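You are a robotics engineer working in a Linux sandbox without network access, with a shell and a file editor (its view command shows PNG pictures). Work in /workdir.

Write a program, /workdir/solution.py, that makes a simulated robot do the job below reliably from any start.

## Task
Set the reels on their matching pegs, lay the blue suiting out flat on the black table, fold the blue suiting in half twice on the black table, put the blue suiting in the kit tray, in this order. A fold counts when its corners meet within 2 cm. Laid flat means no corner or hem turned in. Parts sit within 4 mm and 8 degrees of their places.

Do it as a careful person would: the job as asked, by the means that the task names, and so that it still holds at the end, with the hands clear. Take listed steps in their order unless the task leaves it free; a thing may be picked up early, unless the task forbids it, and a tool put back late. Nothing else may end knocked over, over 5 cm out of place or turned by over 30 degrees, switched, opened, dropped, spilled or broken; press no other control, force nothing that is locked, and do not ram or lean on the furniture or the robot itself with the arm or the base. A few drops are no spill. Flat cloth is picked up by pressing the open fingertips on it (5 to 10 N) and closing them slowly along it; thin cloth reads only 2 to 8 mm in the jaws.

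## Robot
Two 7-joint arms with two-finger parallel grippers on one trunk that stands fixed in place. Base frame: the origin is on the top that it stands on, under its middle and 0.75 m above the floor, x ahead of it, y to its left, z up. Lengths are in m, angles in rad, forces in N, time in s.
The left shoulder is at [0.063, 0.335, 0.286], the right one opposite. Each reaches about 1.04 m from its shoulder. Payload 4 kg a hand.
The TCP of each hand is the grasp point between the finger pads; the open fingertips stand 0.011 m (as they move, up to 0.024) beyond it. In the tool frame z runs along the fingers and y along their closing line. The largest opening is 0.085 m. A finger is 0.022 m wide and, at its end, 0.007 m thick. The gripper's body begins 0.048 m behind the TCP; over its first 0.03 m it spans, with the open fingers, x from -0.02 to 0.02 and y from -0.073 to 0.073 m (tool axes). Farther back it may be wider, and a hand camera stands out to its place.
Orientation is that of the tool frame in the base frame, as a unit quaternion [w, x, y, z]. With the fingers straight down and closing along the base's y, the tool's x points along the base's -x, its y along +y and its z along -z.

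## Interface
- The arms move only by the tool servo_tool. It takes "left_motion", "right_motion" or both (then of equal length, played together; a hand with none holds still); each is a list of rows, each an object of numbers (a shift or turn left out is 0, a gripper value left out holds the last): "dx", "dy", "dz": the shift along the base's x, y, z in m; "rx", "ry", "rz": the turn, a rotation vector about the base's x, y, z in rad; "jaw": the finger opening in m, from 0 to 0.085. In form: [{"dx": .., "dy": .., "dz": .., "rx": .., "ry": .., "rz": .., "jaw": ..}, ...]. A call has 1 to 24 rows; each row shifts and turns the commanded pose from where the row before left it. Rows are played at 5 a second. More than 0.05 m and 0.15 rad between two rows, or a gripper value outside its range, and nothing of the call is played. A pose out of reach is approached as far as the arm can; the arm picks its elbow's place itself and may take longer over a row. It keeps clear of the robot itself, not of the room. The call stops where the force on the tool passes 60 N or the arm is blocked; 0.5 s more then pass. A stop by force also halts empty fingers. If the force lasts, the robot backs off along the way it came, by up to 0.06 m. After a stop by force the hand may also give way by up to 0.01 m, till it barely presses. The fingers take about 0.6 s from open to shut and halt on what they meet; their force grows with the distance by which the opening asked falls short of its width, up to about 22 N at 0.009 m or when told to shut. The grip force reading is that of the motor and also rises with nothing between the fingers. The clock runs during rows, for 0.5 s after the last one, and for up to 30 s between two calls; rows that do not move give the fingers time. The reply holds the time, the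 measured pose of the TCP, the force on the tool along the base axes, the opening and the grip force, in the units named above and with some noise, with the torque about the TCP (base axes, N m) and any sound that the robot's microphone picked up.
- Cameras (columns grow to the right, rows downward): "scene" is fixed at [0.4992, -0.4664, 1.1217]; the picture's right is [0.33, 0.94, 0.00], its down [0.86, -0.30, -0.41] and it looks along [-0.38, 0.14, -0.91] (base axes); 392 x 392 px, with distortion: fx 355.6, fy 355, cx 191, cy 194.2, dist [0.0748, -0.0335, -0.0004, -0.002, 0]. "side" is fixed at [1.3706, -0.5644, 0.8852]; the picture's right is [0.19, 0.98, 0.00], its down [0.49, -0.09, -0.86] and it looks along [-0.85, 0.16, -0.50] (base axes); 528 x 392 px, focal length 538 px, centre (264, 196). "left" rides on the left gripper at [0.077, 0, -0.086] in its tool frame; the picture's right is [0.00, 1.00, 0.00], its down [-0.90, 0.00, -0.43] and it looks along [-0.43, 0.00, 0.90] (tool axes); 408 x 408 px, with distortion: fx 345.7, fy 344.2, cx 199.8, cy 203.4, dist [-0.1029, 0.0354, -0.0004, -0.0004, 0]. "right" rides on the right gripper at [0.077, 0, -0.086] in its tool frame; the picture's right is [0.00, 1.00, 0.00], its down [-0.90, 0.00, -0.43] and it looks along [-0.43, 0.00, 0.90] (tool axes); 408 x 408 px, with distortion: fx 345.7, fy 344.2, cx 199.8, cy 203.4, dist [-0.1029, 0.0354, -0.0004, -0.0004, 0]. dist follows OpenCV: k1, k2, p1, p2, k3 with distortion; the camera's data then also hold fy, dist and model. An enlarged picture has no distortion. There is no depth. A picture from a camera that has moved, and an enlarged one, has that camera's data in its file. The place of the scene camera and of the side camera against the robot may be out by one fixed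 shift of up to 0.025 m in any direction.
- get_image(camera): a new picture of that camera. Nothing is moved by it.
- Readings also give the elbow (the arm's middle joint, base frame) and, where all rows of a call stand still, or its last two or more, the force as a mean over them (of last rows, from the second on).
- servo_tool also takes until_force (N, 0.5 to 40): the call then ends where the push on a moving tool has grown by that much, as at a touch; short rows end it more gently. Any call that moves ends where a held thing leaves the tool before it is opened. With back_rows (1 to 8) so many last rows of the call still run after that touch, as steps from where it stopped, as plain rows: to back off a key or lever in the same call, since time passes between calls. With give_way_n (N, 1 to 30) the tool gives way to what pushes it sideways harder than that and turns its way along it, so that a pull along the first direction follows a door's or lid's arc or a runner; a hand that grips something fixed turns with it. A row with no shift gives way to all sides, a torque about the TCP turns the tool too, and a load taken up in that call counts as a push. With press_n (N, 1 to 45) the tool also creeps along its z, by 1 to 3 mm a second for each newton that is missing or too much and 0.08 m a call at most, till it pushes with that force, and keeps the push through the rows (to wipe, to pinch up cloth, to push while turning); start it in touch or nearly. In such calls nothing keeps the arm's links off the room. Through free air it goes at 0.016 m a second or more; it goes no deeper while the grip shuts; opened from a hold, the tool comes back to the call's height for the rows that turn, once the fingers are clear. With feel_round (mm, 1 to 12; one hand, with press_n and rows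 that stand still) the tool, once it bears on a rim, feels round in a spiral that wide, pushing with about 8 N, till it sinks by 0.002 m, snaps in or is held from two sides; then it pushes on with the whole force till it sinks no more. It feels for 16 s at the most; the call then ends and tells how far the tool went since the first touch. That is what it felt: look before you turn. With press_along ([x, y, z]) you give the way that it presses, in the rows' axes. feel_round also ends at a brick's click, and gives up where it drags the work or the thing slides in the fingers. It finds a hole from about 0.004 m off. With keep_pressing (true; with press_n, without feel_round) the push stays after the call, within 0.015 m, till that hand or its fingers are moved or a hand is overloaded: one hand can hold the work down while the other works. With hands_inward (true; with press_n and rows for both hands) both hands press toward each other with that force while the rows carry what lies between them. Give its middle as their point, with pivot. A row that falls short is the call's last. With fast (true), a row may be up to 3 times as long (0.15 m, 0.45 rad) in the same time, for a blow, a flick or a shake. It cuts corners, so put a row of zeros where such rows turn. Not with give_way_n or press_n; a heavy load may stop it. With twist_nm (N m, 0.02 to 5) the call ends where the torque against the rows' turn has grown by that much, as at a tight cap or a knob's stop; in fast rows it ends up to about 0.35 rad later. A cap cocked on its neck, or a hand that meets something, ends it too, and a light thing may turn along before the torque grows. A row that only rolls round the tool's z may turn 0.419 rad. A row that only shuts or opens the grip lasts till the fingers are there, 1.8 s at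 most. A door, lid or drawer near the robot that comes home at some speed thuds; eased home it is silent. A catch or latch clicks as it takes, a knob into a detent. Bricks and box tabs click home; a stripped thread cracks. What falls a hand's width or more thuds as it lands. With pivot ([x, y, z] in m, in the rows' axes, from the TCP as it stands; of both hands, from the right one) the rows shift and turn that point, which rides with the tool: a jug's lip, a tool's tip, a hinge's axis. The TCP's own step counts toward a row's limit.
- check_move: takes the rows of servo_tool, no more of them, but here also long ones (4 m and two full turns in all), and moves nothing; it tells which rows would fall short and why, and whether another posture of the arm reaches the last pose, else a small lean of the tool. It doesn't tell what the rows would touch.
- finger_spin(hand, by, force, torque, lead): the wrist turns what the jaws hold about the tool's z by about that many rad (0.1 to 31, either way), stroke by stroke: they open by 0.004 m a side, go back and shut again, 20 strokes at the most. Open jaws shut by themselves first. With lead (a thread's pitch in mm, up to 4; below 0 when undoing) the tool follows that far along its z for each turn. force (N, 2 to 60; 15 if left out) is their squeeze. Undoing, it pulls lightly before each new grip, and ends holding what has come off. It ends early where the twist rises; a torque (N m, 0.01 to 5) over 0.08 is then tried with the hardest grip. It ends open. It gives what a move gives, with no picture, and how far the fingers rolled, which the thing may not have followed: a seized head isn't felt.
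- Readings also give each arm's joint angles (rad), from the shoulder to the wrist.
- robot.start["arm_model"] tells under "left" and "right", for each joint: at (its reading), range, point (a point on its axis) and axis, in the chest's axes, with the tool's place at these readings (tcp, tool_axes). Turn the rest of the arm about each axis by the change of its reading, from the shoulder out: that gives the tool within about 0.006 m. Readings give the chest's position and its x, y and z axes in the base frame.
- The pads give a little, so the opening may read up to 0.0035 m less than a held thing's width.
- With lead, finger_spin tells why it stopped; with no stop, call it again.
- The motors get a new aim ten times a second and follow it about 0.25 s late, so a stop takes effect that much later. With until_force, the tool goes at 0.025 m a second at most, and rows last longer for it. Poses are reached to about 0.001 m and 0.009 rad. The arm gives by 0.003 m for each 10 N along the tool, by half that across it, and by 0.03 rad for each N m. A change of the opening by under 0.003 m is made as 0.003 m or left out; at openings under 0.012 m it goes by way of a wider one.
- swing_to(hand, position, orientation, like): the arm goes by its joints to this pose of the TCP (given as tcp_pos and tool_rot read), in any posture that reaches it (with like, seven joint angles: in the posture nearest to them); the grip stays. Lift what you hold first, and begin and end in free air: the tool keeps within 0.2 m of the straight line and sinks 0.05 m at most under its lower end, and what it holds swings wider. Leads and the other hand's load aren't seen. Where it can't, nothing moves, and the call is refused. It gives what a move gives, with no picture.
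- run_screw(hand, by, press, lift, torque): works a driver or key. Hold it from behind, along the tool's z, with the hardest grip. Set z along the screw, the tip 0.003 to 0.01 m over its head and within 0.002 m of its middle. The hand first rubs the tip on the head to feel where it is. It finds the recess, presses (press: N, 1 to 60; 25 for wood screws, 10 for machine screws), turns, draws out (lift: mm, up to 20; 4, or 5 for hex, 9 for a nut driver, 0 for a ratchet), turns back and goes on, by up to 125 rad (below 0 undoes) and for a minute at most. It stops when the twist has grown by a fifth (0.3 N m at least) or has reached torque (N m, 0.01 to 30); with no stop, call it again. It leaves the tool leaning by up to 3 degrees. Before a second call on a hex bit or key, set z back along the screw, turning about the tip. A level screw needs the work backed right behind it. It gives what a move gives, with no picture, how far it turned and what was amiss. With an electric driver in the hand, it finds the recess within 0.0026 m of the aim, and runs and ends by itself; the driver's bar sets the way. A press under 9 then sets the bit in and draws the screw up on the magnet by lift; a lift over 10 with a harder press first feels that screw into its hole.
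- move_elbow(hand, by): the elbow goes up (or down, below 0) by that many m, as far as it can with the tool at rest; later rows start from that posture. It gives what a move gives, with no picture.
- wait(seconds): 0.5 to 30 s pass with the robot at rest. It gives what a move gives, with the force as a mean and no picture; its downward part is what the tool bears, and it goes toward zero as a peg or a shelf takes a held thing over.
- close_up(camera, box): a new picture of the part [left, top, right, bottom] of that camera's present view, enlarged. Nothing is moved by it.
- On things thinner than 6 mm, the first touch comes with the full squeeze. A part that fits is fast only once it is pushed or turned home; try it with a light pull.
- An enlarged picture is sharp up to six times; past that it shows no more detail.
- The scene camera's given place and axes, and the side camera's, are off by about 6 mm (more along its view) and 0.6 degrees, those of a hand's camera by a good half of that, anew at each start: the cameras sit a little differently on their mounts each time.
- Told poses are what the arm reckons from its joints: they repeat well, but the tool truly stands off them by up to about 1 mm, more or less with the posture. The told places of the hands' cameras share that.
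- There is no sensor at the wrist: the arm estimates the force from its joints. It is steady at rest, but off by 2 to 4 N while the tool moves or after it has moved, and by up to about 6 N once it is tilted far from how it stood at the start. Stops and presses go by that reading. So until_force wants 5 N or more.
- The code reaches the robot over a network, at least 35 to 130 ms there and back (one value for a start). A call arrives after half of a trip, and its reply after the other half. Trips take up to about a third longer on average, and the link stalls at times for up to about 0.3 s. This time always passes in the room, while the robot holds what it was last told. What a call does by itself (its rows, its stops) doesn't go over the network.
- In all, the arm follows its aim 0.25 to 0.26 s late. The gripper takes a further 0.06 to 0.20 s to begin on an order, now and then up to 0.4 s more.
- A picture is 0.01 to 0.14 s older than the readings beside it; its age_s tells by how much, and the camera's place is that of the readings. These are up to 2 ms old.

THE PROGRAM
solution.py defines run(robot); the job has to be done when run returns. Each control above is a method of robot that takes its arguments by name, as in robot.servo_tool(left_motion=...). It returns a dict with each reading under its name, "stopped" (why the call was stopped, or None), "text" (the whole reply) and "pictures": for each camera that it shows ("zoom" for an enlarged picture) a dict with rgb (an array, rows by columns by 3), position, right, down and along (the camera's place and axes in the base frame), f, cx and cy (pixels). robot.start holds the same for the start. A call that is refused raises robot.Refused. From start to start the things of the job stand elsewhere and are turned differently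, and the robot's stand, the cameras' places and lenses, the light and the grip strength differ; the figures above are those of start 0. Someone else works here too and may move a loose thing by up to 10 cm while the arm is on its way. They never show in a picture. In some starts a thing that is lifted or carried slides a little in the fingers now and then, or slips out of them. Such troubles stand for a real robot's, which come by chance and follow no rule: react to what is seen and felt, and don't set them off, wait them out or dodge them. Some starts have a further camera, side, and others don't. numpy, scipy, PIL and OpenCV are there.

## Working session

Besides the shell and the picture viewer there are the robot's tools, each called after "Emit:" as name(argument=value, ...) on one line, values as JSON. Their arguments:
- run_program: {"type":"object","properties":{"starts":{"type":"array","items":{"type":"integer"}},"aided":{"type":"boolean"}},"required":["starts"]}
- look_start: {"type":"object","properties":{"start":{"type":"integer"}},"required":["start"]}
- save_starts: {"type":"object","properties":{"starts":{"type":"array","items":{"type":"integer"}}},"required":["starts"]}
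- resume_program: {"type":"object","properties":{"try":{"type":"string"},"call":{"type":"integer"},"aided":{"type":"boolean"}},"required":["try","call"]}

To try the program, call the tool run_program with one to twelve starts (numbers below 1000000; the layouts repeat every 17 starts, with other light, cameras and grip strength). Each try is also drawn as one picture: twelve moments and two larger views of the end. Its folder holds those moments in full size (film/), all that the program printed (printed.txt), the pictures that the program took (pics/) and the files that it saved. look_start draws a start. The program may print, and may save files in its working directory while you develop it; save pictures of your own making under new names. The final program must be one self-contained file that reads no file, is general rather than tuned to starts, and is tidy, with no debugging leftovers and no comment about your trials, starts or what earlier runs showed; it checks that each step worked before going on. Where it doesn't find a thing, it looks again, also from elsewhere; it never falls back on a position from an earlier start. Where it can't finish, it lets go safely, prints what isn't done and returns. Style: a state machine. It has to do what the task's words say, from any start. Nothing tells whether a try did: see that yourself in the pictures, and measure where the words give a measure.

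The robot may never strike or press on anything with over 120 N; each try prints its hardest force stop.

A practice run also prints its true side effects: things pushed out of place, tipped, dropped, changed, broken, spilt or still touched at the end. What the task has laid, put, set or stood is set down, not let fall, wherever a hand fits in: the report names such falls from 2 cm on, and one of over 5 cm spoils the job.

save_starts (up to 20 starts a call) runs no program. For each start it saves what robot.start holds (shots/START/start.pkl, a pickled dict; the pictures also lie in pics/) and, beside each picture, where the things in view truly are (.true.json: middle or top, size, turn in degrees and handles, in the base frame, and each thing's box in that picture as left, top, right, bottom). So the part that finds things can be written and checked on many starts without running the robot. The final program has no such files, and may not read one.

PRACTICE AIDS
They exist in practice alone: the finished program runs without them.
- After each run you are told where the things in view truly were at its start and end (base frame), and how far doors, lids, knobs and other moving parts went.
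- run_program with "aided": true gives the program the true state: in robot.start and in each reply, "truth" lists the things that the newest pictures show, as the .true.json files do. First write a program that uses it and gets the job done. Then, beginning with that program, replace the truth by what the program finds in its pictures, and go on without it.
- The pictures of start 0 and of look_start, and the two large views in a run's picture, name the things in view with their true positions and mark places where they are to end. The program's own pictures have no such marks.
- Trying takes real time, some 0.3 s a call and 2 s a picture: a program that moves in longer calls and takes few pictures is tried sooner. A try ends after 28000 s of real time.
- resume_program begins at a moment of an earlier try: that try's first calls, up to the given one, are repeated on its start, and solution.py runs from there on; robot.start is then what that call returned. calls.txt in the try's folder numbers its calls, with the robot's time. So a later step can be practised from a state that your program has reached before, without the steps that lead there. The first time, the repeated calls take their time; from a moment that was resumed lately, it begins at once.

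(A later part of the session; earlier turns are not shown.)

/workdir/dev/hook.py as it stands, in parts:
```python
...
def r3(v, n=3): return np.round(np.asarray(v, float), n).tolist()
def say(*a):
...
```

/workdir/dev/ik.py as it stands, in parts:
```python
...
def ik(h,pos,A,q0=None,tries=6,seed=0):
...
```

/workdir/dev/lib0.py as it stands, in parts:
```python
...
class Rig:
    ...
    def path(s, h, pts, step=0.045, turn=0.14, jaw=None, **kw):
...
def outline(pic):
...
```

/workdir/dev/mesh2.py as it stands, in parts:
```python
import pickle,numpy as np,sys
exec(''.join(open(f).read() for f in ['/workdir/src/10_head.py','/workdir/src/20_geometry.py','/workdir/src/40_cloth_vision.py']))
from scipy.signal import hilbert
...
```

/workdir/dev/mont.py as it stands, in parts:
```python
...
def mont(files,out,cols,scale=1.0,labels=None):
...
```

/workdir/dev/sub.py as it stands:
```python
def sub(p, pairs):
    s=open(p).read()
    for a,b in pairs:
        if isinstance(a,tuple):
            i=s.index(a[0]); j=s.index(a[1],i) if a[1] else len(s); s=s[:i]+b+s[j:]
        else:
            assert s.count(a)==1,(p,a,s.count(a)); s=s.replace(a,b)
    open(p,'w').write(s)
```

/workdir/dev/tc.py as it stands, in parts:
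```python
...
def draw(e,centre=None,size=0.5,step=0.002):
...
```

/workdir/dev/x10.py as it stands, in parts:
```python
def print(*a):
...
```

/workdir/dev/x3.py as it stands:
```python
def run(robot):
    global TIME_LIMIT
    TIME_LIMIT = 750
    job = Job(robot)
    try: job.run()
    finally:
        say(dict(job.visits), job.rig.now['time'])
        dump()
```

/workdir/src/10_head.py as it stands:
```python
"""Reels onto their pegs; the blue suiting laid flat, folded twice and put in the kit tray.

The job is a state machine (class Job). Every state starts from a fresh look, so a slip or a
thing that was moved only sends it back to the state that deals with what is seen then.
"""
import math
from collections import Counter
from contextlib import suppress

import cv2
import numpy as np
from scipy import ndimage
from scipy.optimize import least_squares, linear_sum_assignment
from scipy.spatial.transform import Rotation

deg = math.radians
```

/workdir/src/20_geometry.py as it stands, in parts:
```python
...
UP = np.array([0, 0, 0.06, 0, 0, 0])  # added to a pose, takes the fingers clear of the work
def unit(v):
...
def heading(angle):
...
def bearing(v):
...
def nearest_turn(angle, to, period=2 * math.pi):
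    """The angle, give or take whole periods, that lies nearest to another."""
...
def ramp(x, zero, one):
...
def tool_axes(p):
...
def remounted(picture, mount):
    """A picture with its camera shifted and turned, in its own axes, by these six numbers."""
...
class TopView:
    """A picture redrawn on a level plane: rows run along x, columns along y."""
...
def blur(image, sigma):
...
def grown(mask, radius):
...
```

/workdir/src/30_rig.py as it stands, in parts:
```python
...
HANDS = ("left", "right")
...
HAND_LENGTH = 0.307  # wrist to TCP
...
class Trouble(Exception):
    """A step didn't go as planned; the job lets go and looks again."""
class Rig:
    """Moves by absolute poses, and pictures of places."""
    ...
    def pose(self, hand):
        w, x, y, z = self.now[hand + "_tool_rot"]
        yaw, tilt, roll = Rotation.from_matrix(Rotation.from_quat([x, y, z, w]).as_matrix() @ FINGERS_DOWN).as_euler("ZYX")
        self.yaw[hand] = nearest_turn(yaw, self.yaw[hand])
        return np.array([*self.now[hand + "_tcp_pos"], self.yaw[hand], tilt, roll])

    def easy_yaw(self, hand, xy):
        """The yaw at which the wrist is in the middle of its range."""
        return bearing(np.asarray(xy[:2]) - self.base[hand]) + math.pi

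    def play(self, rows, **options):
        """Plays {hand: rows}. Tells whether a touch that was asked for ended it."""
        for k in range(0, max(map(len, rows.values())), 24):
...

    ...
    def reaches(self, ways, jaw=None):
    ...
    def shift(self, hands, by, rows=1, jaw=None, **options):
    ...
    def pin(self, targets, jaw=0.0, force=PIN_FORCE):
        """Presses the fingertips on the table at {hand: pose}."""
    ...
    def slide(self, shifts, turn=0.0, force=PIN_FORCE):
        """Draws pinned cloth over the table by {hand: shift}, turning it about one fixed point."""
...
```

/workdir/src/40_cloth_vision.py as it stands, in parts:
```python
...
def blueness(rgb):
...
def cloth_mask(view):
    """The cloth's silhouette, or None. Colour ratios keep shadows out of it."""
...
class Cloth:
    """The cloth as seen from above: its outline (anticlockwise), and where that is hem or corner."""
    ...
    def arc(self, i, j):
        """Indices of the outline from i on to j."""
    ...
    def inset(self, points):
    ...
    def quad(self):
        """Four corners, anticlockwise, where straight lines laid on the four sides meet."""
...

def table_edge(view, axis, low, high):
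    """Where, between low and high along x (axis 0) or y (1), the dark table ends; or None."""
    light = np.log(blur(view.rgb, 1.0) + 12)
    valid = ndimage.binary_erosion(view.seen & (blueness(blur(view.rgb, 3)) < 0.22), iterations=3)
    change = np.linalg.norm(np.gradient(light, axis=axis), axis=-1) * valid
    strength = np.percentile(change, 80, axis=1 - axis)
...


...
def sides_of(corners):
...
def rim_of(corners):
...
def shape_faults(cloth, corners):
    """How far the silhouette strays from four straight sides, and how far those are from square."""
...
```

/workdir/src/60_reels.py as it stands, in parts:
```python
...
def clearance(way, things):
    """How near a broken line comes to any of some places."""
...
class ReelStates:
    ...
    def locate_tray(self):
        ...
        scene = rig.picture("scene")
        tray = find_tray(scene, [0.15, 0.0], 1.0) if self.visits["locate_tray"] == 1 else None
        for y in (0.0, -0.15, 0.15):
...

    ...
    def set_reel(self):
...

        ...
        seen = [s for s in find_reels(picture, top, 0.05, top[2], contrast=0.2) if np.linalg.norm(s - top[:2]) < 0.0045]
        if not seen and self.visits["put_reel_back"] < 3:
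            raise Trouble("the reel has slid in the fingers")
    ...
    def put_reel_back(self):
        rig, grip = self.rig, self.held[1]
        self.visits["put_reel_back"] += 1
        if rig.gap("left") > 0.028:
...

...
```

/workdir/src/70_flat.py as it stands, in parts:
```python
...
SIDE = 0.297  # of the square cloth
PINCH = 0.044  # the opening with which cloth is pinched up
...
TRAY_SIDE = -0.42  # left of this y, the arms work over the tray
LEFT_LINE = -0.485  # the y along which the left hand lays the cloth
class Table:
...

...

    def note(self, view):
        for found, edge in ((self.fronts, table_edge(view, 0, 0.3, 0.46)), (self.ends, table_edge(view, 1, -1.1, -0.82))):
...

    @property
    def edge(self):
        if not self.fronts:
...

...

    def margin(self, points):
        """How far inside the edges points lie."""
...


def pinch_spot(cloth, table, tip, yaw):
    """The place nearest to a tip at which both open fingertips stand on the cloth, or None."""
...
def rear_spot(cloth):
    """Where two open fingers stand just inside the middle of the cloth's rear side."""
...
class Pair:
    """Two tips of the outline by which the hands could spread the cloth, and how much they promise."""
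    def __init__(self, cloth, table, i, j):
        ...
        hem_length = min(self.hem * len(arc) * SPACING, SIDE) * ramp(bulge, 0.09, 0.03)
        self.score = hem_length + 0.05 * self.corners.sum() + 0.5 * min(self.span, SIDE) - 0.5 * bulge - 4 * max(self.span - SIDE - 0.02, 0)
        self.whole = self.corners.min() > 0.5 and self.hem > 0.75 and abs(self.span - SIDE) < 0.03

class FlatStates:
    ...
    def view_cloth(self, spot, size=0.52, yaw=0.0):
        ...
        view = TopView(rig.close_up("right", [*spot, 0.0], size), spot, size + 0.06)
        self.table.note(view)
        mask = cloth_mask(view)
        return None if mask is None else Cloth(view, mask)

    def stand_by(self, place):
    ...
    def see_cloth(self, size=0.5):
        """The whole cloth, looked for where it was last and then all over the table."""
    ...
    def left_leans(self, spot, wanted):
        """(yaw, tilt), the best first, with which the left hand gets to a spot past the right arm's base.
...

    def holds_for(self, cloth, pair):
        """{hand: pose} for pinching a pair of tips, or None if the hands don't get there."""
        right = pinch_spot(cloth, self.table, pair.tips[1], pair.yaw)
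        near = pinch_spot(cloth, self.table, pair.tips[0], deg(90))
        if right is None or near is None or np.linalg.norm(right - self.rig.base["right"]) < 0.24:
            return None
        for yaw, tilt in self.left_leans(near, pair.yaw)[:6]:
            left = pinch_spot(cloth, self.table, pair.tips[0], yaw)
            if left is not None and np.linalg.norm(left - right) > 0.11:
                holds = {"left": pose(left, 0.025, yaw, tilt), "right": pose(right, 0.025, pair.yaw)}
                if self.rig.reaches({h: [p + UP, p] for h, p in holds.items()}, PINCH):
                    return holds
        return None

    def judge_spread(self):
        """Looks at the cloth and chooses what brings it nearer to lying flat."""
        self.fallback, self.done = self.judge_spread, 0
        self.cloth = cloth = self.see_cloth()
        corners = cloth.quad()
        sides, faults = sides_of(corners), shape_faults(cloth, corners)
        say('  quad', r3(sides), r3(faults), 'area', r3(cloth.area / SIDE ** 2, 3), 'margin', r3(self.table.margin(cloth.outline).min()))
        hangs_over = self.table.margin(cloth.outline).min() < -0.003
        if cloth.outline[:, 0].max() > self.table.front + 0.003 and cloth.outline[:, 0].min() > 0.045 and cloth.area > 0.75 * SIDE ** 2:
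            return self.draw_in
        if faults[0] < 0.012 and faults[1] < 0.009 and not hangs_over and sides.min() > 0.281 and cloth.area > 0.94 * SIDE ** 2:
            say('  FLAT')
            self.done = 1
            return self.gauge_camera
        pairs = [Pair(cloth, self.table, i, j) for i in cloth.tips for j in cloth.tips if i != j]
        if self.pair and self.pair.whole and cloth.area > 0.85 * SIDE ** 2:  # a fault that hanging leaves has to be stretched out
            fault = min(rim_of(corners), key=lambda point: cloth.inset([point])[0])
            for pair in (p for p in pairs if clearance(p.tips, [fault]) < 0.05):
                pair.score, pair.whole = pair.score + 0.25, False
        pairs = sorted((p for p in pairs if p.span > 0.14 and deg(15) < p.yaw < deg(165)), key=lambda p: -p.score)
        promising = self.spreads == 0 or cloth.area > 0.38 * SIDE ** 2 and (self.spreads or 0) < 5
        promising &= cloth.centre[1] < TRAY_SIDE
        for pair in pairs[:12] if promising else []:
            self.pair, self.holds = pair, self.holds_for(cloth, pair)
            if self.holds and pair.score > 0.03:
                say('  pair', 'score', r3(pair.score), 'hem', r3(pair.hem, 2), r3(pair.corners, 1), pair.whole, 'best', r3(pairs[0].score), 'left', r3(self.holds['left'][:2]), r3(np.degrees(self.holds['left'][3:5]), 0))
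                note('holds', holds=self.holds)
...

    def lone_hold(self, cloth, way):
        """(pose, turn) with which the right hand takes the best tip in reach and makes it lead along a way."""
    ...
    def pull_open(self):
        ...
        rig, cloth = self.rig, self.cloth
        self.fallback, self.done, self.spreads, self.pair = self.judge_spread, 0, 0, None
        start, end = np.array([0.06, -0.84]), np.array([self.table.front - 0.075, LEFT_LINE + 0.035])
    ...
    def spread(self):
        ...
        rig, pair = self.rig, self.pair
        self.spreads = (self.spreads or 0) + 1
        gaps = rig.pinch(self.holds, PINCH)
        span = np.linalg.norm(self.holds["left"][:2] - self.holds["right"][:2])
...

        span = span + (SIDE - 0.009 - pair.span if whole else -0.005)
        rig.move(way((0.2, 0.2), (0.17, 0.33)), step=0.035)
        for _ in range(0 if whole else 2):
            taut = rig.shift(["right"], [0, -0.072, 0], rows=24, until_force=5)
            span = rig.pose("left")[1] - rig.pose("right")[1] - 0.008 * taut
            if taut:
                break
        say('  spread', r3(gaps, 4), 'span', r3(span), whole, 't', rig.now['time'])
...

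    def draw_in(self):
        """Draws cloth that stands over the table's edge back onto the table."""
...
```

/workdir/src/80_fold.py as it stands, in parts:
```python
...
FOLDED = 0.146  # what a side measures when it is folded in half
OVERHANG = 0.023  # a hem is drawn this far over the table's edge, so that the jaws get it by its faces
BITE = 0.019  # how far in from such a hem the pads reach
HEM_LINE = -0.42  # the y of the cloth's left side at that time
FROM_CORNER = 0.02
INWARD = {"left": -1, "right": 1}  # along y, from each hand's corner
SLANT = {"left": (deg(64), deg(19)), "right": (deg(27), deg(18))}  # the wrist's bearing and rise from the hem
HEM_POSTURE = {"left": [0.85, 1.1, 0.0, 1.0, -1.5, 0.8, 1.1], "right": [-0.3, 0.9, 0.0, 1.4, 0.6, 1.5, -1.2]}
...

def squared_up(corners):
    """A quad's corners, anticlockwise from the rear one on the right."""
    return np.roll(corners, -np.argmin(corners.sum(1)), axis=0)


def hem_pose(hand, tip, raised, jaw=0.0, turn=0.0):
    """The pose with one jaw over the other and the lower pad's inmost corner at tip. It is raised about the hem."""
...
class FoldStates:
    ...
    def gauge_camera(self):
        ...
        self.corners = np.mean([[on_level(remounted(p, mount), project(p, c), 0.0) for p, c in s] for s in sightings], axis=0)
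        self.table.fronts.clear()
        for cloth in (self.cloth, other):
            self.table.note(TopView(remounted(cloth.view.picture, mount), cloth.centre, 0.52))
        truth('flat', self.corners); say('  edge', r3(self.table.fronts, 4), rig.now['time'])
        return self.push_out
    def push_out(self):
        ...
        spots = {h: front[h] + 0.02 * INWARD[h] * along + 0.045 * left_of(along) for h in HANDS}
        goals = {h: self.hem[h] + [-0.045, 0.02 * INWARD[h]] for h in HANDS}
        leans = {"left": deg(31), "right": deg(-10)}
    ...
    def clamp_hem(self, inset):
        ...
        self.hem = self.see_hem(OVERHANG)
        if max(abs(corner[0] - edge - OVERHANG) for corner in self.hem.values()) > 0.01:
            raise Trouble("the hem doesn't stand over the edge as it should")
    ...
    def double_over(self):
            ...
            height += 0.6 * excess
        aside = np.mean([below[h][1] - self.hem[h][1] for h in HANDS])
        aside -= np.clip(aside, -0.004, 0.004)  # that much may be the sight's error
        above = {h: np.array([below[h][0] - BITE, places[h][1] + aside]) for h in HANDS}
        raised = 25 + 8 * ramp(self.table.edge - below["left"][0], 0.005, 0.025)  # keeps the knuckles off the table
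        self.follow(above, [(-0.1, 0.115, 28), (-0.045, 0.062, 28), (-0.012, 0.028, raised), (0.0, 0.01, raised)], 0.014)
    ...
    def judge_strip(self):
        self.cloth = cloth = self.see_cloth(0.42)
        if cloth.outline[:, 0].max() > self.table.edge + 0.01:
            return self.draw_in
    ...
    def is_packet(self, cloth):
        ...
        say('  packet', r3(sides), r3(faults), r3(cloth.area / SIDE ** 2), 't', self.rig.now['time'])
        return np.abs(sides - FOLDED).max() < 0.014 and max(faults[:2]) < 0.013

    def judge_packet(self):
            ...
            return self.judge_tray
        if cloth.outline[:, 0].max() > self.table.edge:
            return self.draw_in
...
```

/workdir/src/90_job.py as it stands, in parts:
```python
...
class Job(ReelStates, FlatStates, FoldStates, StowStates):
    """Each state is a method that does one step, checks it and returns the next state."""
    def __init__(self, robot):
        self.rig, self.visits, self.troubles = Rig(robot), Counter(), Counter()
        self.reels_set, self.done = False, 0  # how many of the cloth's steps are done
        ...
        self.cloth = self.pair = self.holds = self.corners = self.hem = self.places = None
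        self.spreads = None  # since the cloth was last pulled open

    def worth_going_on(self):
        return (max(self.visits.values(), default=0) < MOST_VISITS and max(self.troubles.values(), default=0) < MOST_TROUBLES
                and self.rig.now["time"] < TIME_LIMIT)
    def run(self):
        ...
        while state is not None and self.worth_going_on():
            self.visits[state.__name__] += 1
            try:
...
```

View /workdir/view/a.png

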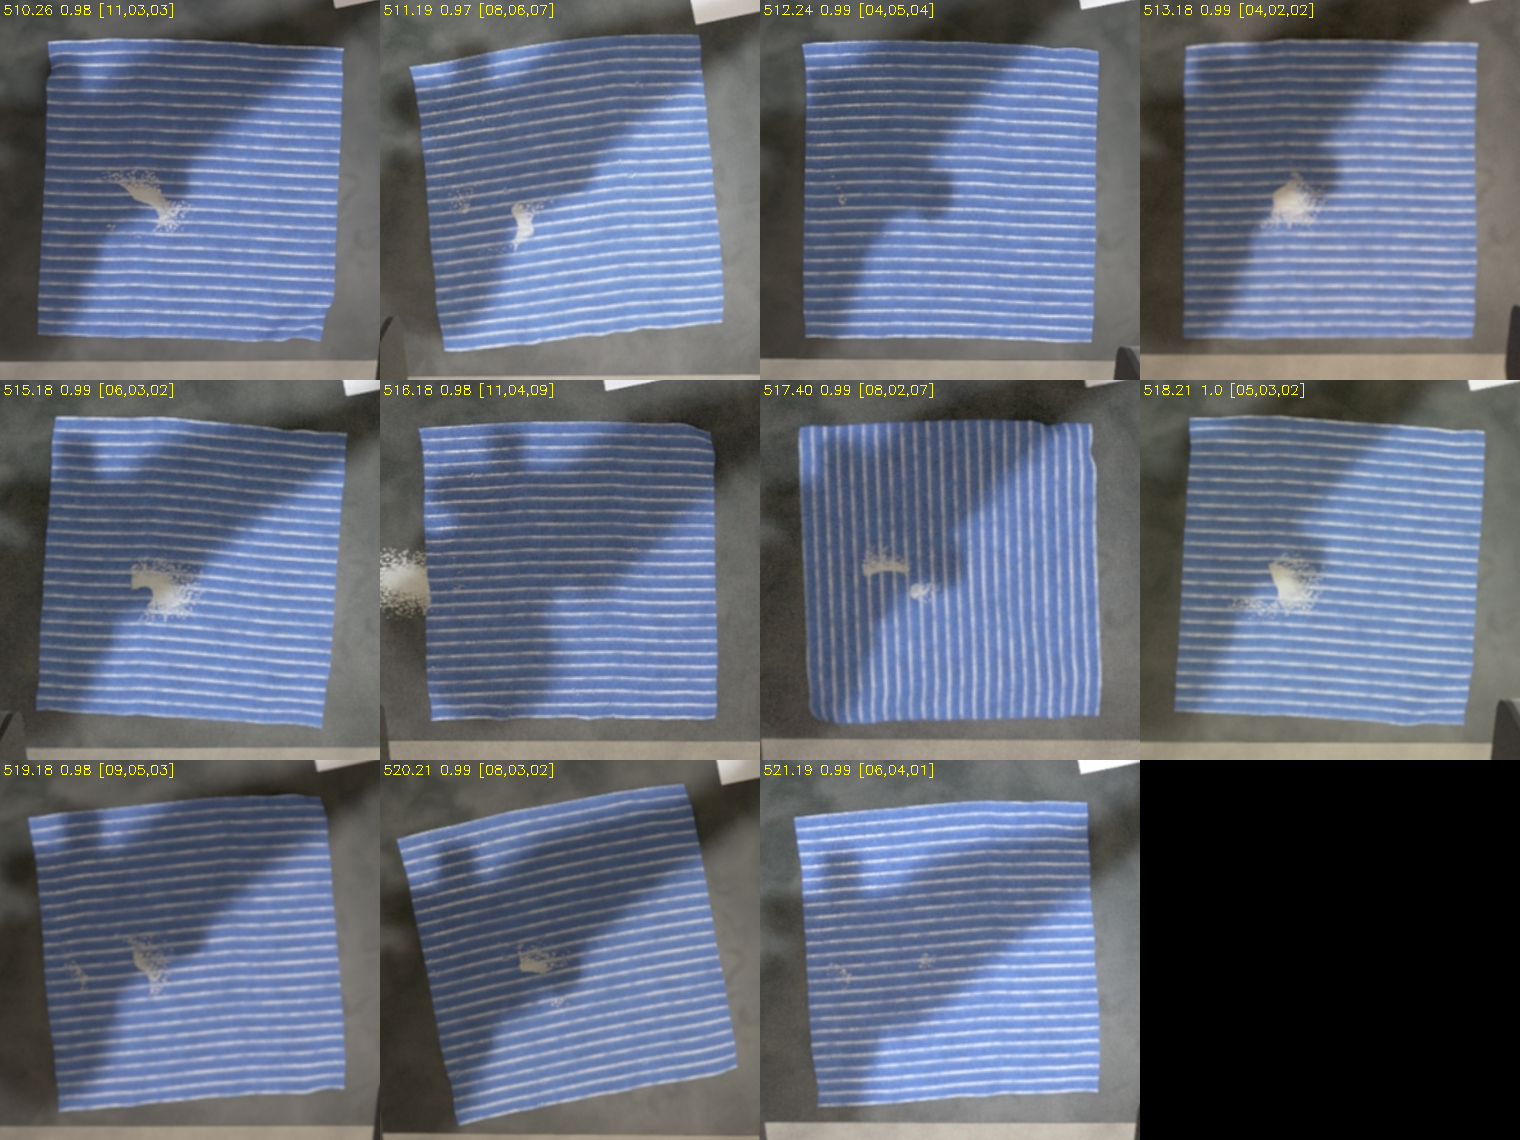

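```bash
cd /workdir && cat dev/x19.py; grep -E "draw in|^look|SHORT|quad" runs/055_start514/log.txt | sed -n 5,16p | cut -c1-170; cat > /tmp/a.py <<'E'
import sys; sys.path.insert(0,'/workdir/dev')
from ik import *
exec(open('/workdir/src/30_rig.py').read()); exec(open('/workdir/src/80_fold.py').read())
for rise in (18,4,0):
    SLANT['right']=(deg(27),deg(rise))
    for y in (-0.70,-0.545,-0.48):
        for out,z in ((0.03,-0.032),(0.006,0)):
            p=hem_pose('right',np.array([0.38+out,y,z]),0,0.054)
            e,q=ik('right',p[:3],tool_axes(p),HEM_POSTURE['right'],tries=1)
            print(rise,y,out,round(e,4),np.round(q,2),np.degrees(p[3:]).round())
E
python /tmp/a.py; python -c "
import pickle;M=pickle.load(open('/workdir/shots/0/start.pkl','rb'))['arm_model'];print(M['right']['range'])"
```

```text
def run(robot):
    job = Job(robot); rig = job.rig; job.table.fronts = [0.3796] * 9; job.cloth_at = np.array([0.22, -0.58]); job.tray = Tray([0.22, -0.07], deg(90))
    try:
        cloth = job.see_cloth()
        for turn, yaw in ((deg(90), deg(45)), (deg(-90), deg(180))):
            goal = np.array([0.2, -0.64])
            rig.pin({'right': pose(cloth.centre, 0, yaw)}, 0.085)
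            rig.slide({'right': goal - cloth.centre}, turn)
            rig.rise(['right'], 0.08)
            cloth = job.see_cloth(); say(rig.now['time'])
    except Trouble as t: say(t)
    finally: dump()
look 17 open 0.63 top 0.035 [[376, -691, -36], [242, -724, 0], [176, -445, 0], [384, -469, -10]]
look 18 open 0.85 top 0.028 [[380, -675, -1], [171, -723, 4], [79, -448, 0], [372, -413, 0]]
  quad [0.311, 0.19, 0.299, 0.306] [0.046, 0.054, 0.06] area 0.846 margin -0.028
  draw in [-0.05, 0.0]
look 19 open 0.85 top 0.025 [[370, -682, 11], [163, -724, 5], [66, -450, 0], [359, -411, 0]]
  quad [0.284, 0.263, 0.306, 0.279] [0.028, 0.014, 0.01] area 0.853 margin -0.017
  draw in [-0.034, 0.0]
look 20 open 0.85 top 0.024 [[365, -681, 12], [160, -724, 5], [60, -451, 0], [353, -410, 0]]
  quad [0.289, 0.263, 0.3, 0.28] [0.034, 0.014, 0.001] area 0.851 margin -0.013
  draw in [-0.028, 0.0]
look 21 open 0.85 top 0.024 [[361, -681, 12], [158, -726, 5], [54, -453, 0], [347, -409, 0]]
  quad [0.287, 0.264, 0.302, 0.279] [0.033, 0.013, 0.005] area 0.851 margin -0.008
18 -0.7 0.03 0.0 [-0.37  1.57  0.    0.64  0.85  1.9  -0.89] [117.   0.  72.]
18 -0.7 0.006 0.0 [-0.38  1.44  0.    0.86  0.83  1.83 -0.96] [117.   0.  72.]
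18 -0.545 0.03 0.0 [-0.14  1.48  0.    0.91  0.61  1.88 -1.15] [117.   0.  72.]
18 -0.545 0.006 0.0 [-0.14  1.36  0.    1.1   0.6   1.82 -1.19] [117.   0.  72.]
18 -0.48 0.03 0.0 [-0.04  1.47  0.    0.95  0.51  1.9  -1.22] [117.   0.  72.]
18 -0.48 0.006 0.0 [-0.04  1.36  0.    1.12  0.5   1.84 -1.26] [117.   0.  72.]
4 -0.7 0.03 0.009 [-0.17  1.85  1.08  0.39  0.04  1.99 -0.54] [117.   0.  86.]
4 -0.7 0.006 0.0 [-0.27  1.67  0.33  0.59  0.71  1.99 -0.77] [117.   0.  86.]
4 -0.545 0.03 0.0074 [ 0.14  1.76  0.88  0.7   0.02  1.99 -0.7 ] [117.   0.  86.]
4 -0.545 0.006 0.0 [ 0.01  1.58  0.35  0.86  0.44  1.99 -0.97] [117.   0.  86.]
4 -0.48 0.03 0.0136 [ 0.25  1.71  0.78  0.79  0.01  1.99 -0.79] [117.   0.  86.]
4 -0.48 0.006 0.0 [ 0.23  1.63  0.66  0.9   0.13  1.99 -0.84] [117.   0.  86.]
0 -0.7 0.03 0.0161 [-0.15  1.88  1.12  0.4   0.04  1.99 -0.52] [117.  -0.  90.]
0 -0.7 0.006 0.0 [-0.17  1.8   0.89  0.5   0.26  1.99 -0.57] [117.  -0.  90.]
0 -0.545 0.03 0.0161 [ 0.17  1.79  0.92  0.71  0.02  1.99 -0.67] [117.  -0.  90.]
0 -0.545 0.006 0.0006 [ 0.19  1.76  0.95  0.81  0.02  1.99 -0.64] [117.  -0.  90.]
0 -0.48 0.03 0.0231 [ 0.28  1.74  0.82  0.8   0.01  1.99 -0.76] [117.  -0.  90.]
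0 -0.48 0.006 0.0085 [ 0.31  1.7   0.85  0.9   0.01  1.99 -0.72] [117.  -0.  90.]
[[-3.05433, 3.05433], [-2.19911, 2.19911], [-3.05433, 3.05433], [0.03491, 2.53073], [-3.05433, 3.05433], [-2.04204, 2.04204], [-3.05433, 3.05433]]
```

```bash
cd /workdir && cp -r src src_bak_055 && cat > /tmp/e.py <<'E'
import sys; sys.path.insert(0,'/workdir/dev')
from sub import sub
sub('src/40_cloth_vision.py', [
 ('''def table_edge(view, axis, low, high):
    """Where, between low and high along x (axis 0) or y (1), the dark table ends; or None."""
    light = np.log(blur(view.rgb, 1.0) + 12)
    valid = ndimage.binary_erosion(view.seen & (blueness(blur(view.rgb, 3)) < 0.22), iterations=3)
''','''def table_edge(view, valid, axis, low, high):
    """Where, between low and high along x (axis 0) or y (1), the dark table ends; or None."""
    light = np.log(blur(view.rgb, 1.0) + 12)
'''),
])
sub('src/30_rig.py', [
 ('''    def play(self, rows, **options):''','''    def right_pose(self, spots, yaw):
        """The right hand's pose at the first of some spots, with the jaws closing across yaw. Near the
        arm's base the hand has to lean away from it; None if that isn't enough."""
        for tilt in np.radians([0, 8, -8, 16, -16, 24, -24, 32, -32]):
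            wrists = np.asarray(spots) + HAND_LENGTH * math.sin(tilt) * heading(yaw)
            if np.linalg.norm(wrists - self.base["right"], axis=1).min() > 0.25:
                return pose(spots[0], 0.025, yaw, tilt)
        return None

    def play(self, rows, **options):'''),
])
sub('src/70_flat.py', [
 (('    def note(self, view):','    @property\n    def edge'),'''    def note(self, view, cloth_mask):
        valid = ndimage.binary_erosion(view.seen, iterations=3) & ~(cloth_mask is not None and grown(cloth_mask, 7))
        for found, edge in ((self.fronts, table_edge(view, valid, 0, 0.3, 0.46)), (self.ends, table_edge(view, valid, 1, -1.1, -0.82))):
            found += [] if edge is None else [edge]

'''),
 ('''        self.table.note(view)
        mask = cloth_mask(view)
''','''        mask = cloth_mask(view)
        self.table.note(view, mask)
'''),
 (('        self.score = hem_length','        self.whole'),'''        self.score = (hem_length + 0.05 * self.corners.sum() + 0.22 * self.corners.min() + 0.5 * min(self.span, SIDE) - 0.5 * bulge
                      - 4 * max(self.span - SIDE - 0.02, 0))
        self.facing = unit(self.tips.mean(0) - cloth.centre)
        self.cornered = self.corners.min() > 0.5
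'''),
 ('self.whole = self.corners.min() > 0.5 and','self.whole = self.cornered and'),
 (('    def holds_for(self','    def lone_hold'),'''    def holds_for(self, cloth, pair):
        """{hand: pose} for pinching a pair of tips, or None if the hands don't get there."""
        right = pinch_spot(cloth, self.table, pair.tips[1], pair.yaw)
        near = pinch_spot(cloth, self.table, pair.tips[0], deg(90))
        if right is None or near is None or not deg(15) < pair.yaw < deg(165):
            return None
        right = self.rig.right_pose([right], pair.yaw)
        for yaw, tilt in self.left_leans(near, pair.yaw)[:6] if right is not None and right[4] < deg(10) else []:
            left = pinch_spot(cloth, self.table, pair.tips[0], yaw)
            apart = 0.0 if left is None else np.linalg.norm(left - right[:2])
            if apart > 0.06:
                holds = {"left": pose(left, 0.025, yaw, tilt), "right": np.r_[right[:4], min(right[4], -deg(25) * ramp(apart, 0.13, 0.07)), 0]}
                if self.rig.reaches({h: [p + UP, p] for h, p in holds.items()}, PINCH):
                    return holds
        return None

    def stalls(self):
        """For how many spreads the cloth hasn't come any further open."""
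        best = stalls = 0
        for share in self.shares:
            best, stalls = (share, 0) if share > best + 0.025 else (best, stalls + 1)
        return stalls

    def ranked_pairs(self, cloth):
        pairs = [Pair(cloth, self.table, i, j) for i in cloth.tips for j in cloth.tips if i != j]
        pairs = [p for p in pairs if p.span > (0.07 if p.cornered else 0.14)]
        stalls, fault = self.stalls(), min(rim_of(cloth.quad()), key=lambda point: cloth.inset([point])[0])
        lasting = self.shares[-1] > 0.82 and (stalls or self.pair and self.pair.whole)
        for pair in pairs:
            if self.lately("swivel", 3):
                pair.score, pair.whole = pair.score - 0.4 * pair.facing[0], False
            elif lasting and clearance(pair.tips, [fault]) < 0.05:  # a fault that hanging leaves has to be stretched out
                pair.score, pair.whole = pair.score + 0.25, False
            pair.score -= 0.1 * stalls * max(pair.facing[0], 0)  # the front hem is the one that was just held
        return sorted(pairs, key=lambda p: -p.score)

    def lies_flat(self, cloth):
        """The pinches leave small creases, so the test eases a little when spreading only moves them about."""
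        corners = cloth.quad()
        sides, (missing, outside, _) = sides_of(corners), shape_faults(cloth, corners)
        say('  quad', r3(sides), r3([missing, outside]), 'area', r3(cloth.area / SIDE ** 2, 3), 'margin', r3(self.table.margin(cloth.outline).min()))
        return (missing < 0.0085 + 0.001 * min(self.stalls(), 3) and outside < 0.009 and sides.min() > 0.281
                and cloth.area > 0.94 * SIDE ** 2 and self.table.margin(cloth.outline).min() > -0.003)

    def judge_spread(self):
        """Looks at the cloth and chooses what brings it nearer to lying flat."""
        self.fallback, self.done = self.judge_spread, 0
        self.cloth = cloth = self.see_cloth()
        share = cloth.area / SIDE ** 2
        if share > 0.75 and cloth.outline[:, 0].min() > 0.045 and self.needs_drawing_in(cloth, -0.003):
            return self.draw_in
        if not self.lately("swivel", 3):
            self.shares.append(share)
        if self.lies_flat(cloth):
            say('  FLAT')
            self.done = 1
            return self.gauge_camera
        just_pulled = self.lately("pull_open", 3)
        if cloth.centre[1] > TRAY_SIDE or not just_pulled and (share < 0.38 or self.stalls() > 4 or len(self.shares) > 9):
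            return self.pull_open
        pairs = [p for p in self.ranked_pairs(cloth)[:20] if p.score > 0.03]
        can_swivel = share > 0.6 and not self.lately("swivel", 3)
        for pair in pairs:
            if can_swivel and self.stalls() and pair.score < pairs[0].score - 0.12:
                break
            self.pair, self.holds = pair, self.holds_for(cloth, pair)
            if self.holds:
                say('  pair', 'score', r3(pair.score), 'hem', r3(pair.hem, 2), r3(pair.corners, 1), pair.whole, 'best', r3(pairs[0].score), 'facing', r3(pair.facing, 1), 'stalls', self.stalls(), 'left', r3(self.holds['left'][:2]), r3(np.degrees(self.holds['left'][3:5]), 0))
                note('holds', holds=self.holds)
                return self.spread
        if can_swivel and pairs and pairs[0].score > 0.4:
            self.pair = pairs[0]
            return self.swivel
        return self.pull_open

    def swivel(self):
        """Turns the cloth on the table till the chosen pair lies at the rear, where both hands reach it."""
        rig, centre = self.rig, self.cloth.centre
        turn = nearest_turn(math.pi - bearing(self.pair.facing), 0.0)
        self.cloth_at = np.array([self.table.edge - 0.18, LEFT_LINE - SIDE / 2])
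        say('  swivel', r3(np.degrees(turn), 0))
        rig.pin({"right": pose(centre, 0, rig.easy_yaw("right", centre) - turn / 2)}, 0.085)
        rig.slide({"right": self.cloth_at - centre}, turn)
        rig.rise(["right"], 0.08)
        return self.judge_spread

'''),
 ('self.fallback, self.done, self.spreads, self.pair = self.judge_spread, 0, 0, None','self.fallback, self.done, self.shares, self.pair = self.judge_spread, 0, [], None'),
 ('''        self.spreads = (self.spreads or 0) + 1
''',''),
 ('''        span = span + (SIDE - 0.009 - pair.span if whole else -0.005)
''','''        span = span + SIDE - 0.009 - pair.span if whole else max(span - 0.005, 0.13)
'''),
 ('''        for _ in range(0 if whole else 2):
            taut = rig.shift(["right"], [0, -0.072, 0], rows=24, until_force=5)
''','''        while not whole and span < SIDE:
            taut = rig.shift(["right"], [0, -0.072, 0], rows=24, until_force=5 + 2 * self.stalls())
'''),
 (('    def draw_in(self):',None),'''    def needs_drawing_in(self, cloth, overhang):
        return cloth.outline[:, 0].max() > self.table.edge + overhang and self.lately("draw_in", 5) < 2

    def draw_in(self):
        """Draws cloth that stands over the table's edge back onto the table."""
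        rig, cloth = self.rig, self.cloth
        over = cloth.outline[:, 0].max() - self.table.edge
        by = np.array([-0.018 - over - 0.5 * max(over, 0), 0.0])  # what droops looks shorter than it is
        spot = rear_spot(cloth)
        hold = rig.right_pose([spot, spot + by], nearest_turn(0.0, rig.easy_yaw("right", spot) - deg(35), math.pi))
        say('  draw in', r3(by), hold)
        if hold is None:
            raise Trouble("the suiting's rear side is out of reach")
        rig.pin({"right": hold}, 0.07)
        rig.slide({"right": by})
        rig.rise(["right"], 0.08)
        self.cloth_at = cloth.centre + by
        return self.fallback
'''),
])
sub('src/80_fold.py', [
 ('BITE = 0.019  # how far in from such a hem the pads reach\n','PIN_LAG = {"left": 0.005, "right": 0.0}  # by how much the cloth falls behind a fingertip that draws it; a leaning one rolls\n'),
 (('SCOOP = ','\n\n\ndef squared_up'),'''SCOOP = [(0.004, -0.022, 0, 0.046), (0.007, -0.016, 0, 0.04), (0.01, -0.011, 0, 0.034), (0.01, -0.007, 0, 0.029), (0.008, -0.004, 0, 0.024),
         (0.006, -0.002, 0, 0.019), (0.006, -0.001, 0, 0.013), (0.006, 0.0, 0, 0.007), *[(0.006, 0.0, 0, 0.0)] * 3]'''),
 ('tilt, roll]\n\n\n\nclass','tilt, roll]\n\n\nclass'),
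 ('''        self.table.fronts.clear()
        for cloth in (self.cloth, other):
            self.table.note(TopView(remounted(cloth.view.picture, mount), cloth.centre, 0.52))
''','''        self.table.fronts = [self.table.edge]
        for cloth in (self.cloth, other):
            view = TopView(remounted(cloth.view.picture, mount), cloth.centre, 0.52)
            self.table.note(view, cloth_mask(view))
'''),
 ('self.hem[h] + [-0.045, 0.02 * INWARD[h]]','self.hem[h] + [PIN_LAG[h] - 0.045, 0.02 * INWARD[h]]'),
 ('''OVERHANG) for corner in self.hem.values()) > 0.01:''','''OVERHANG) for corner in self.hem.values()) > 0.011:'''),
 (('        aside = np.mean([below','        raised = 25'),'''        asides = np.array([below[h][1] - self.hem[h][1] for h in HANDS])
        aside = asides.mean() - np.clip(asides.mean(), -0.002, 0.002)  # that much may be the sight's error
        slack = np.clip(0.002 + (asides[0] - asides[1]) / 4, 0.0, 0.005)  # of each half of the held hem
        bite = {h: np.clip(self.hem[h][0] - self.table.edge - 0.002, 0.01, 0.02) for h in HANDS}
        above = {h: np.array([below[h][0] - bite[h], places[h][1] + aside - INWARD[h] * slack]) for h in HANDS}
'''),
 ('if cloth.outline[:, 0].max() > self.table.edge + 0.01:','if self.needs_drawing_in(cloth, 0.01):'),
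 ('if cloth.outline[:, 0].max() > self.table.edge:','if self.needs_drawing_in(cloth, 0.0):'),
 ('np.abs(sides - FOLDED).max() < 0.014 and max(faults[:2]) < 0.013','np.abs(sides - FOLDED).max() < 0.011 and max(faults[:2]) < 0.012'),
])
sub('src/90_job.py', [
 ('self.rig, self.visits, self.troubles = Rig(robot), Counter(), Counter()','self.rig, self.history, self.troubles = Rig(robot), [], Counter()'),
 ('''        self.spreads = None  # since the cloth was last pulled open
''','''        self.shares = []  # how far open the cloth lay at each look since it was last pulled open

    def lately(self, state, steps=0):
        """How often a state came up in so many last steps, or at all."""
        return self.history[-steps:].count(state)
'''),
 ('max(self.visits.values(), default=0)','max(Counter(self.history).values(), default=0)'),
 ('self.visits[state.__name__] += 1','self.history.append(state.__name__)'),
])
sub('src/60_reels.py', [
 ('self.visits["locate_tray"] == 1','self.lately("locate_tray") == 1'),
 ('self.visits["put_reel_back"] < 3','self.lately("put_reel_back") < 3'),
 ('self.visits["put_reel_back"] += 1','self.history.append("put_reel_back")'),
])
E
python /tmp/e.py; sed -i 's/dict(job.visits)/dict(Counter(job.history))/' dev/x3.py; grep -n "visits\|spreads\|BITE" src/*
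```

```text
src/70_flat.py:151:        """For how many spreads the cloth hasn't come any further open."""
```

```bash
cd /workdir && cat > /tmp/e.py <<'E'
import sys; sys.path.insert(0,'/workdir/dev')
from sub import sub
sub('src/70_flat.py', [
 ('''    def note(self, view, cloth_mask):
        valid = ndimage.binary_erosion(view.seen, iterations=3) & ~(cloth_mask is not None and grown(cloth_mask, 7))
''','''    def note(self, view, covered):
        valid = ndimage.binary_erosion(view.seen if covered is None else view.seen & ~grown(covered, 4), iterations=3)
'''),
 ('[:6] if right is not None and right[4] < deg(10) else []:','[:6] if right is not None else []:'),
 ('''    def stalls(self):''','''    def last_handling(self):
        return next((state for state in reversed(self.history) if state in ("pull_open", "spread", "swivel")), None)

    def stalls(self):'''),
 ('''            if self.lately("swivel", 3):''','''            if self.last_handling() == "swivel":'''),
 ('''        if not self.lately("swivel", 3):
''','''        if self.last_handling() != "swivel":
'''),
 ('''        just_pulled = self.lately("pull_open", 3)
        if cloth.centre[1] > TRAY_SIDE or not just_pulled and (share < 0.38 or self.stalls() > 4 or len(self.shares) > 9):
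''','''        hopeless = self.last_handling() != "pull_open" and (share < 0.38 or self.stalls() > 4 or len(self.shares) > 9)
        if hopeless or cloth.centre[1] > TRAY_SIDE:
'''),
 ('share > 0.6 and not self.lately("swivel", 3)','share > 0.6 and self.last_handling() != "swivel"'),
 ('''        while not whole and span < SIDE:
''','''        for _ in range(0 if whole else 3):
'''),
 ('''            if taut:
''','''            if taut or span > SIDE:
'''),
])
E
python /tmp/e.py; cat > dev/rk.py <<'E'
# offline: what judge_spread would choose on stored looks. usage: rk.py cols run:start:k[:shares] ... | pulls run...
import sys,pickle,glob,re
sys.path.insert(0,'/workdir/dev')
from mont import mont
import tc
exec(''.join(open(f).read() for f in sorted(glob.glob('/workdir/src/*.py'))))
def say(*a): pass
def note(*a,**k): pass
def r3(v,n=3): return np.round(v,n)
class R: start=pickle.load(open('/workdir/shots/0/start.pkl','rb'))
def choose(e,shares,hist):
    job=Job(R); job.rig.reaches=lambda *a:True; job.history=hist; job.shares=shares; job.table.fronts=[0.38]; job.table.ends=[-0.92]
    v=TopView(e['pic'],e['cloth']['centre'],0.56); c=Cloth(v,cloth_mask(v)); job.see_cloth=lambda *a:c
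    s=job.judge_spread().__name__
    e=dict(e); e['holds']=job.holds if s=='spread' else None
    return tc.draw(e,centre=[0.17,-0.63],size=0.5), s+(' %.2f'%job.pair.score if job.pair else '')
ims=[];lab=[]
if sys.argv[2]=='pulls':
  for run in sys.argv[3:]:
    for r in sorted(glob.glob('/workdir/runs/'+run+'*')):
      L=pickle.load(open(r+'/log.pkl','rb')); T=open(r+'/log.txt').read().split('\n')
      for i,l in enumerate(T):
        nx=[m for m in T[i:] if m.startswith('look')]
        if l.startswith('  pull') and nx:
            k=int(nx[0].split()[1])
            if L[k]['cloth']['centre'][1]<-0.45:
                im,s=choose(L[k],[],['pull_open']); ims.append(im); lab.append('%s.%d %s'%(r.split('start')[-1],k,s))
else:
  for a in sys.argv[2:]:
    run,s,k,*sh=a.split(':'); L=pickle.load(open('/workdir/runs/%s_start%s/log.pkl'%(run,s),'rb'))
    im,t=choose(L[int(k)],[float(x) for x in sh],['spread','draw_in','draw_in']); ims.append(im); lab.append('%s.%s %s'%(s,k,t))
mont(ims,'/workdir/view/a.png',int(sys.argv[1]),0.8,lab)
E
python dev/rk.py 8 pulls 039 055
```

```text
(no output)
```

View /workdir/view/a.png

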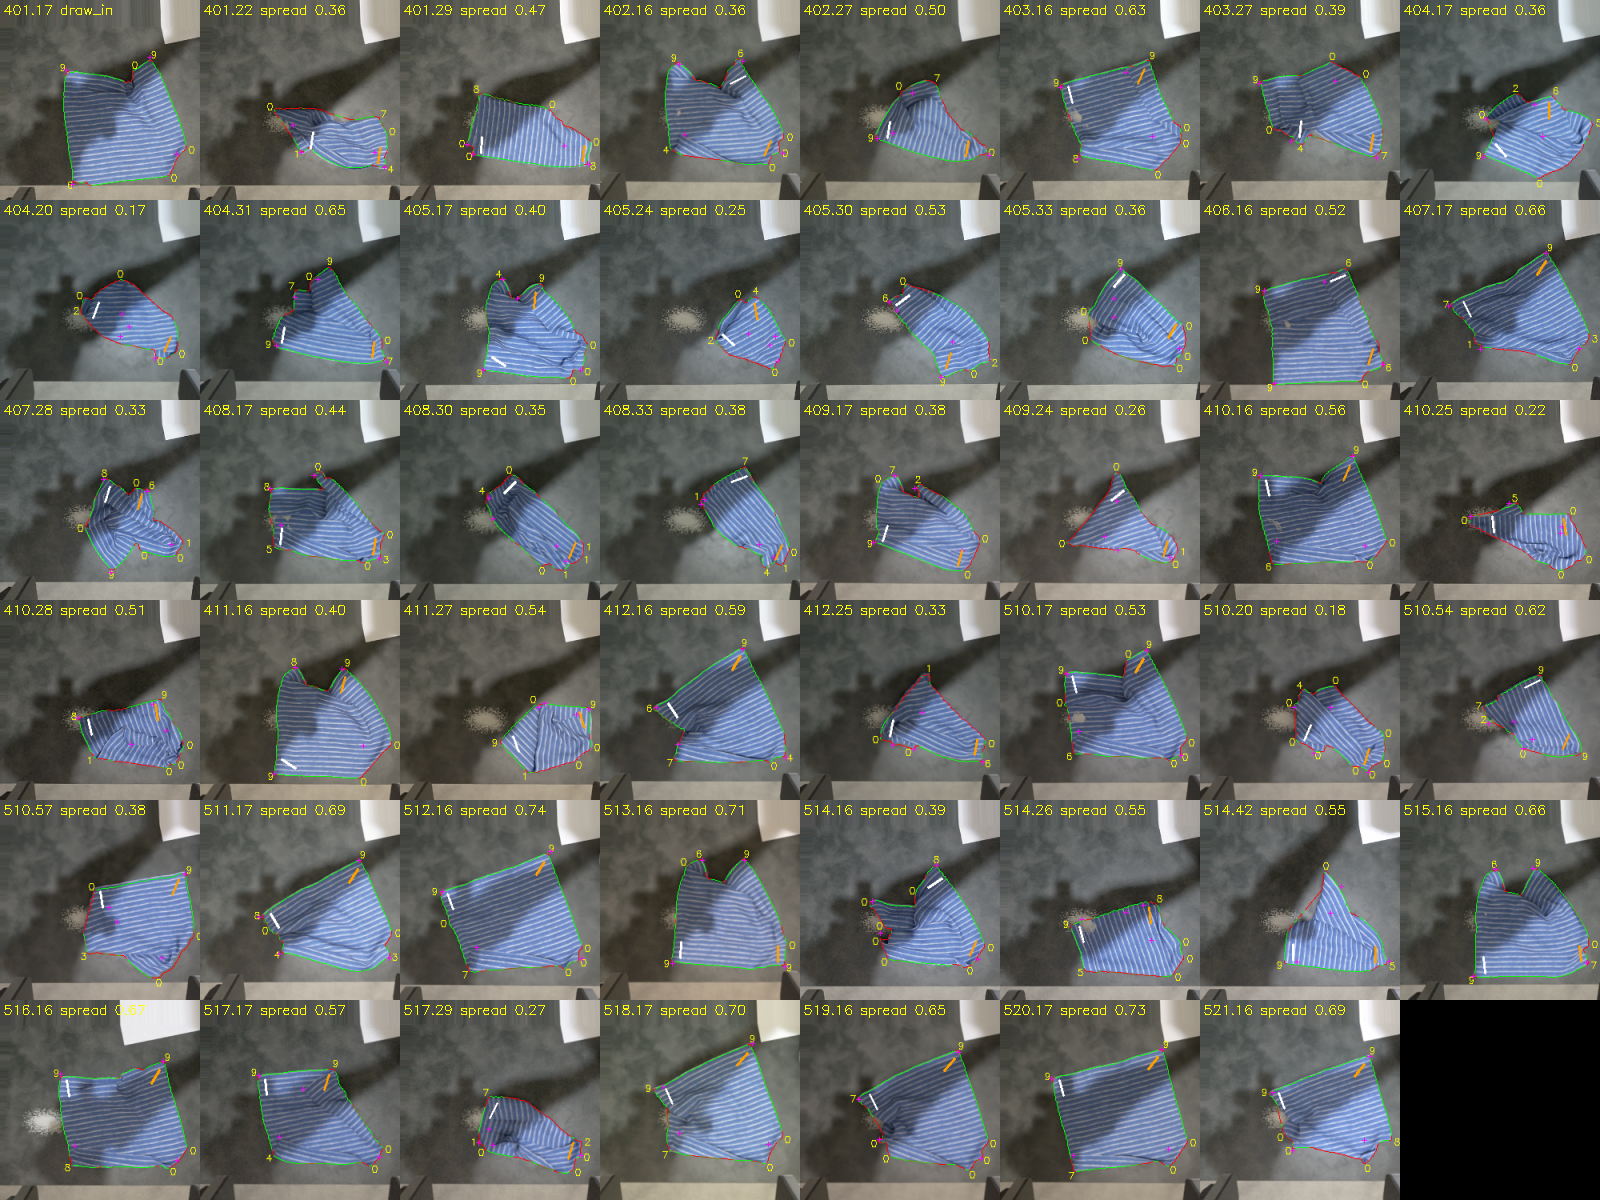

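```bash
cd /workdir && cat > /tmp/e.py <<'E'
import sys; sys.path.insert(0,'/workdir/dev')
from sub import sub
sub('src/70_flat.py', [
 (('        self.score = (hem_length','        self.whole'),'''        one_hem = cloth.hem[arc[:22]].sum() * cloth.hem[arc[-22:]].sum() > 0  # both ends lie the same way to the stripes
        neighbours = one_hem * ramp(self.corners.min(), 0.25, 0.6)
        self.score = (hem_length + 0.05 * self.corners.sum() + 0.25 * neighbours + 0.5 * min(self.span, SIDE) - 0.5 * bulge
                      - 4 * max(self.span - SIDE - 0.02, 0))
        self.facing = unit(self.tips.mean(0) - cloth.centre)
        self.cornered = neighbours > 0.4
'''),
 ('self.whole = self.cornered and','self.whole = neighbours > 0.7 and'),
 ('(0.07 if p.cornered else 0.14)','(0.06 if p.cornered else 0.14)'),
])
E
python /tmp/e.py; python dev/rk.py 6 039:402:16:0 039:404:17:0 039:405:17:0 039:411:16:0 039:409:17:0 039:407:28:0 055:517:19:0.62 055:517:21:0.62:0.66 055:514:18:0.5 055:514:30:0.5:0.85 055:514:33:0.5:0.85:0.86 055:517:33:0.94:0.95 2>&1 | tail -3; grep ^look runs/055_start517/log.txt | awk '{printf "%s:%s ",$2,$4}'; echo;  grep ^look runs/055_start514/log.txt | awk '{printf "%s:%s ",$2,$4}'
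```

```text
16:0.29 17:0.62 18:0.65 19:0.66 20:0.65 21:0.68 22:0.54 23:0.68 24:0.67 25:0.87 26:0.88 27:0.78 28:0.95 29:0.35 30:0.59 31:0.94 32:0.95 33:0.83 34:0.98 35:0.97 36:0.86 37:0.98 38:0.98 39:0.83 40:0.99 48:0.52 49:0.51 54:0.27 55:0.27 
15:0.37 16:0.49 17:0.63 18:0.85 19:0.85 20:0.85 21:0.85 22:0.85 23:0.85 24:0.42 25:0.45 26:0.43 27:0.66 28:0.82 29:0.83 30:0.78 31:0.88 32:0.87 33:0.78 34:0.87 35:0.88 36:0.77 37:0.88 38:0.88 39:0.74 40:0.88 41:0.88 42:0.41 43:0.62 44:0.76 45:0.76 46:0.77 47:0.87 48:0.87 
```

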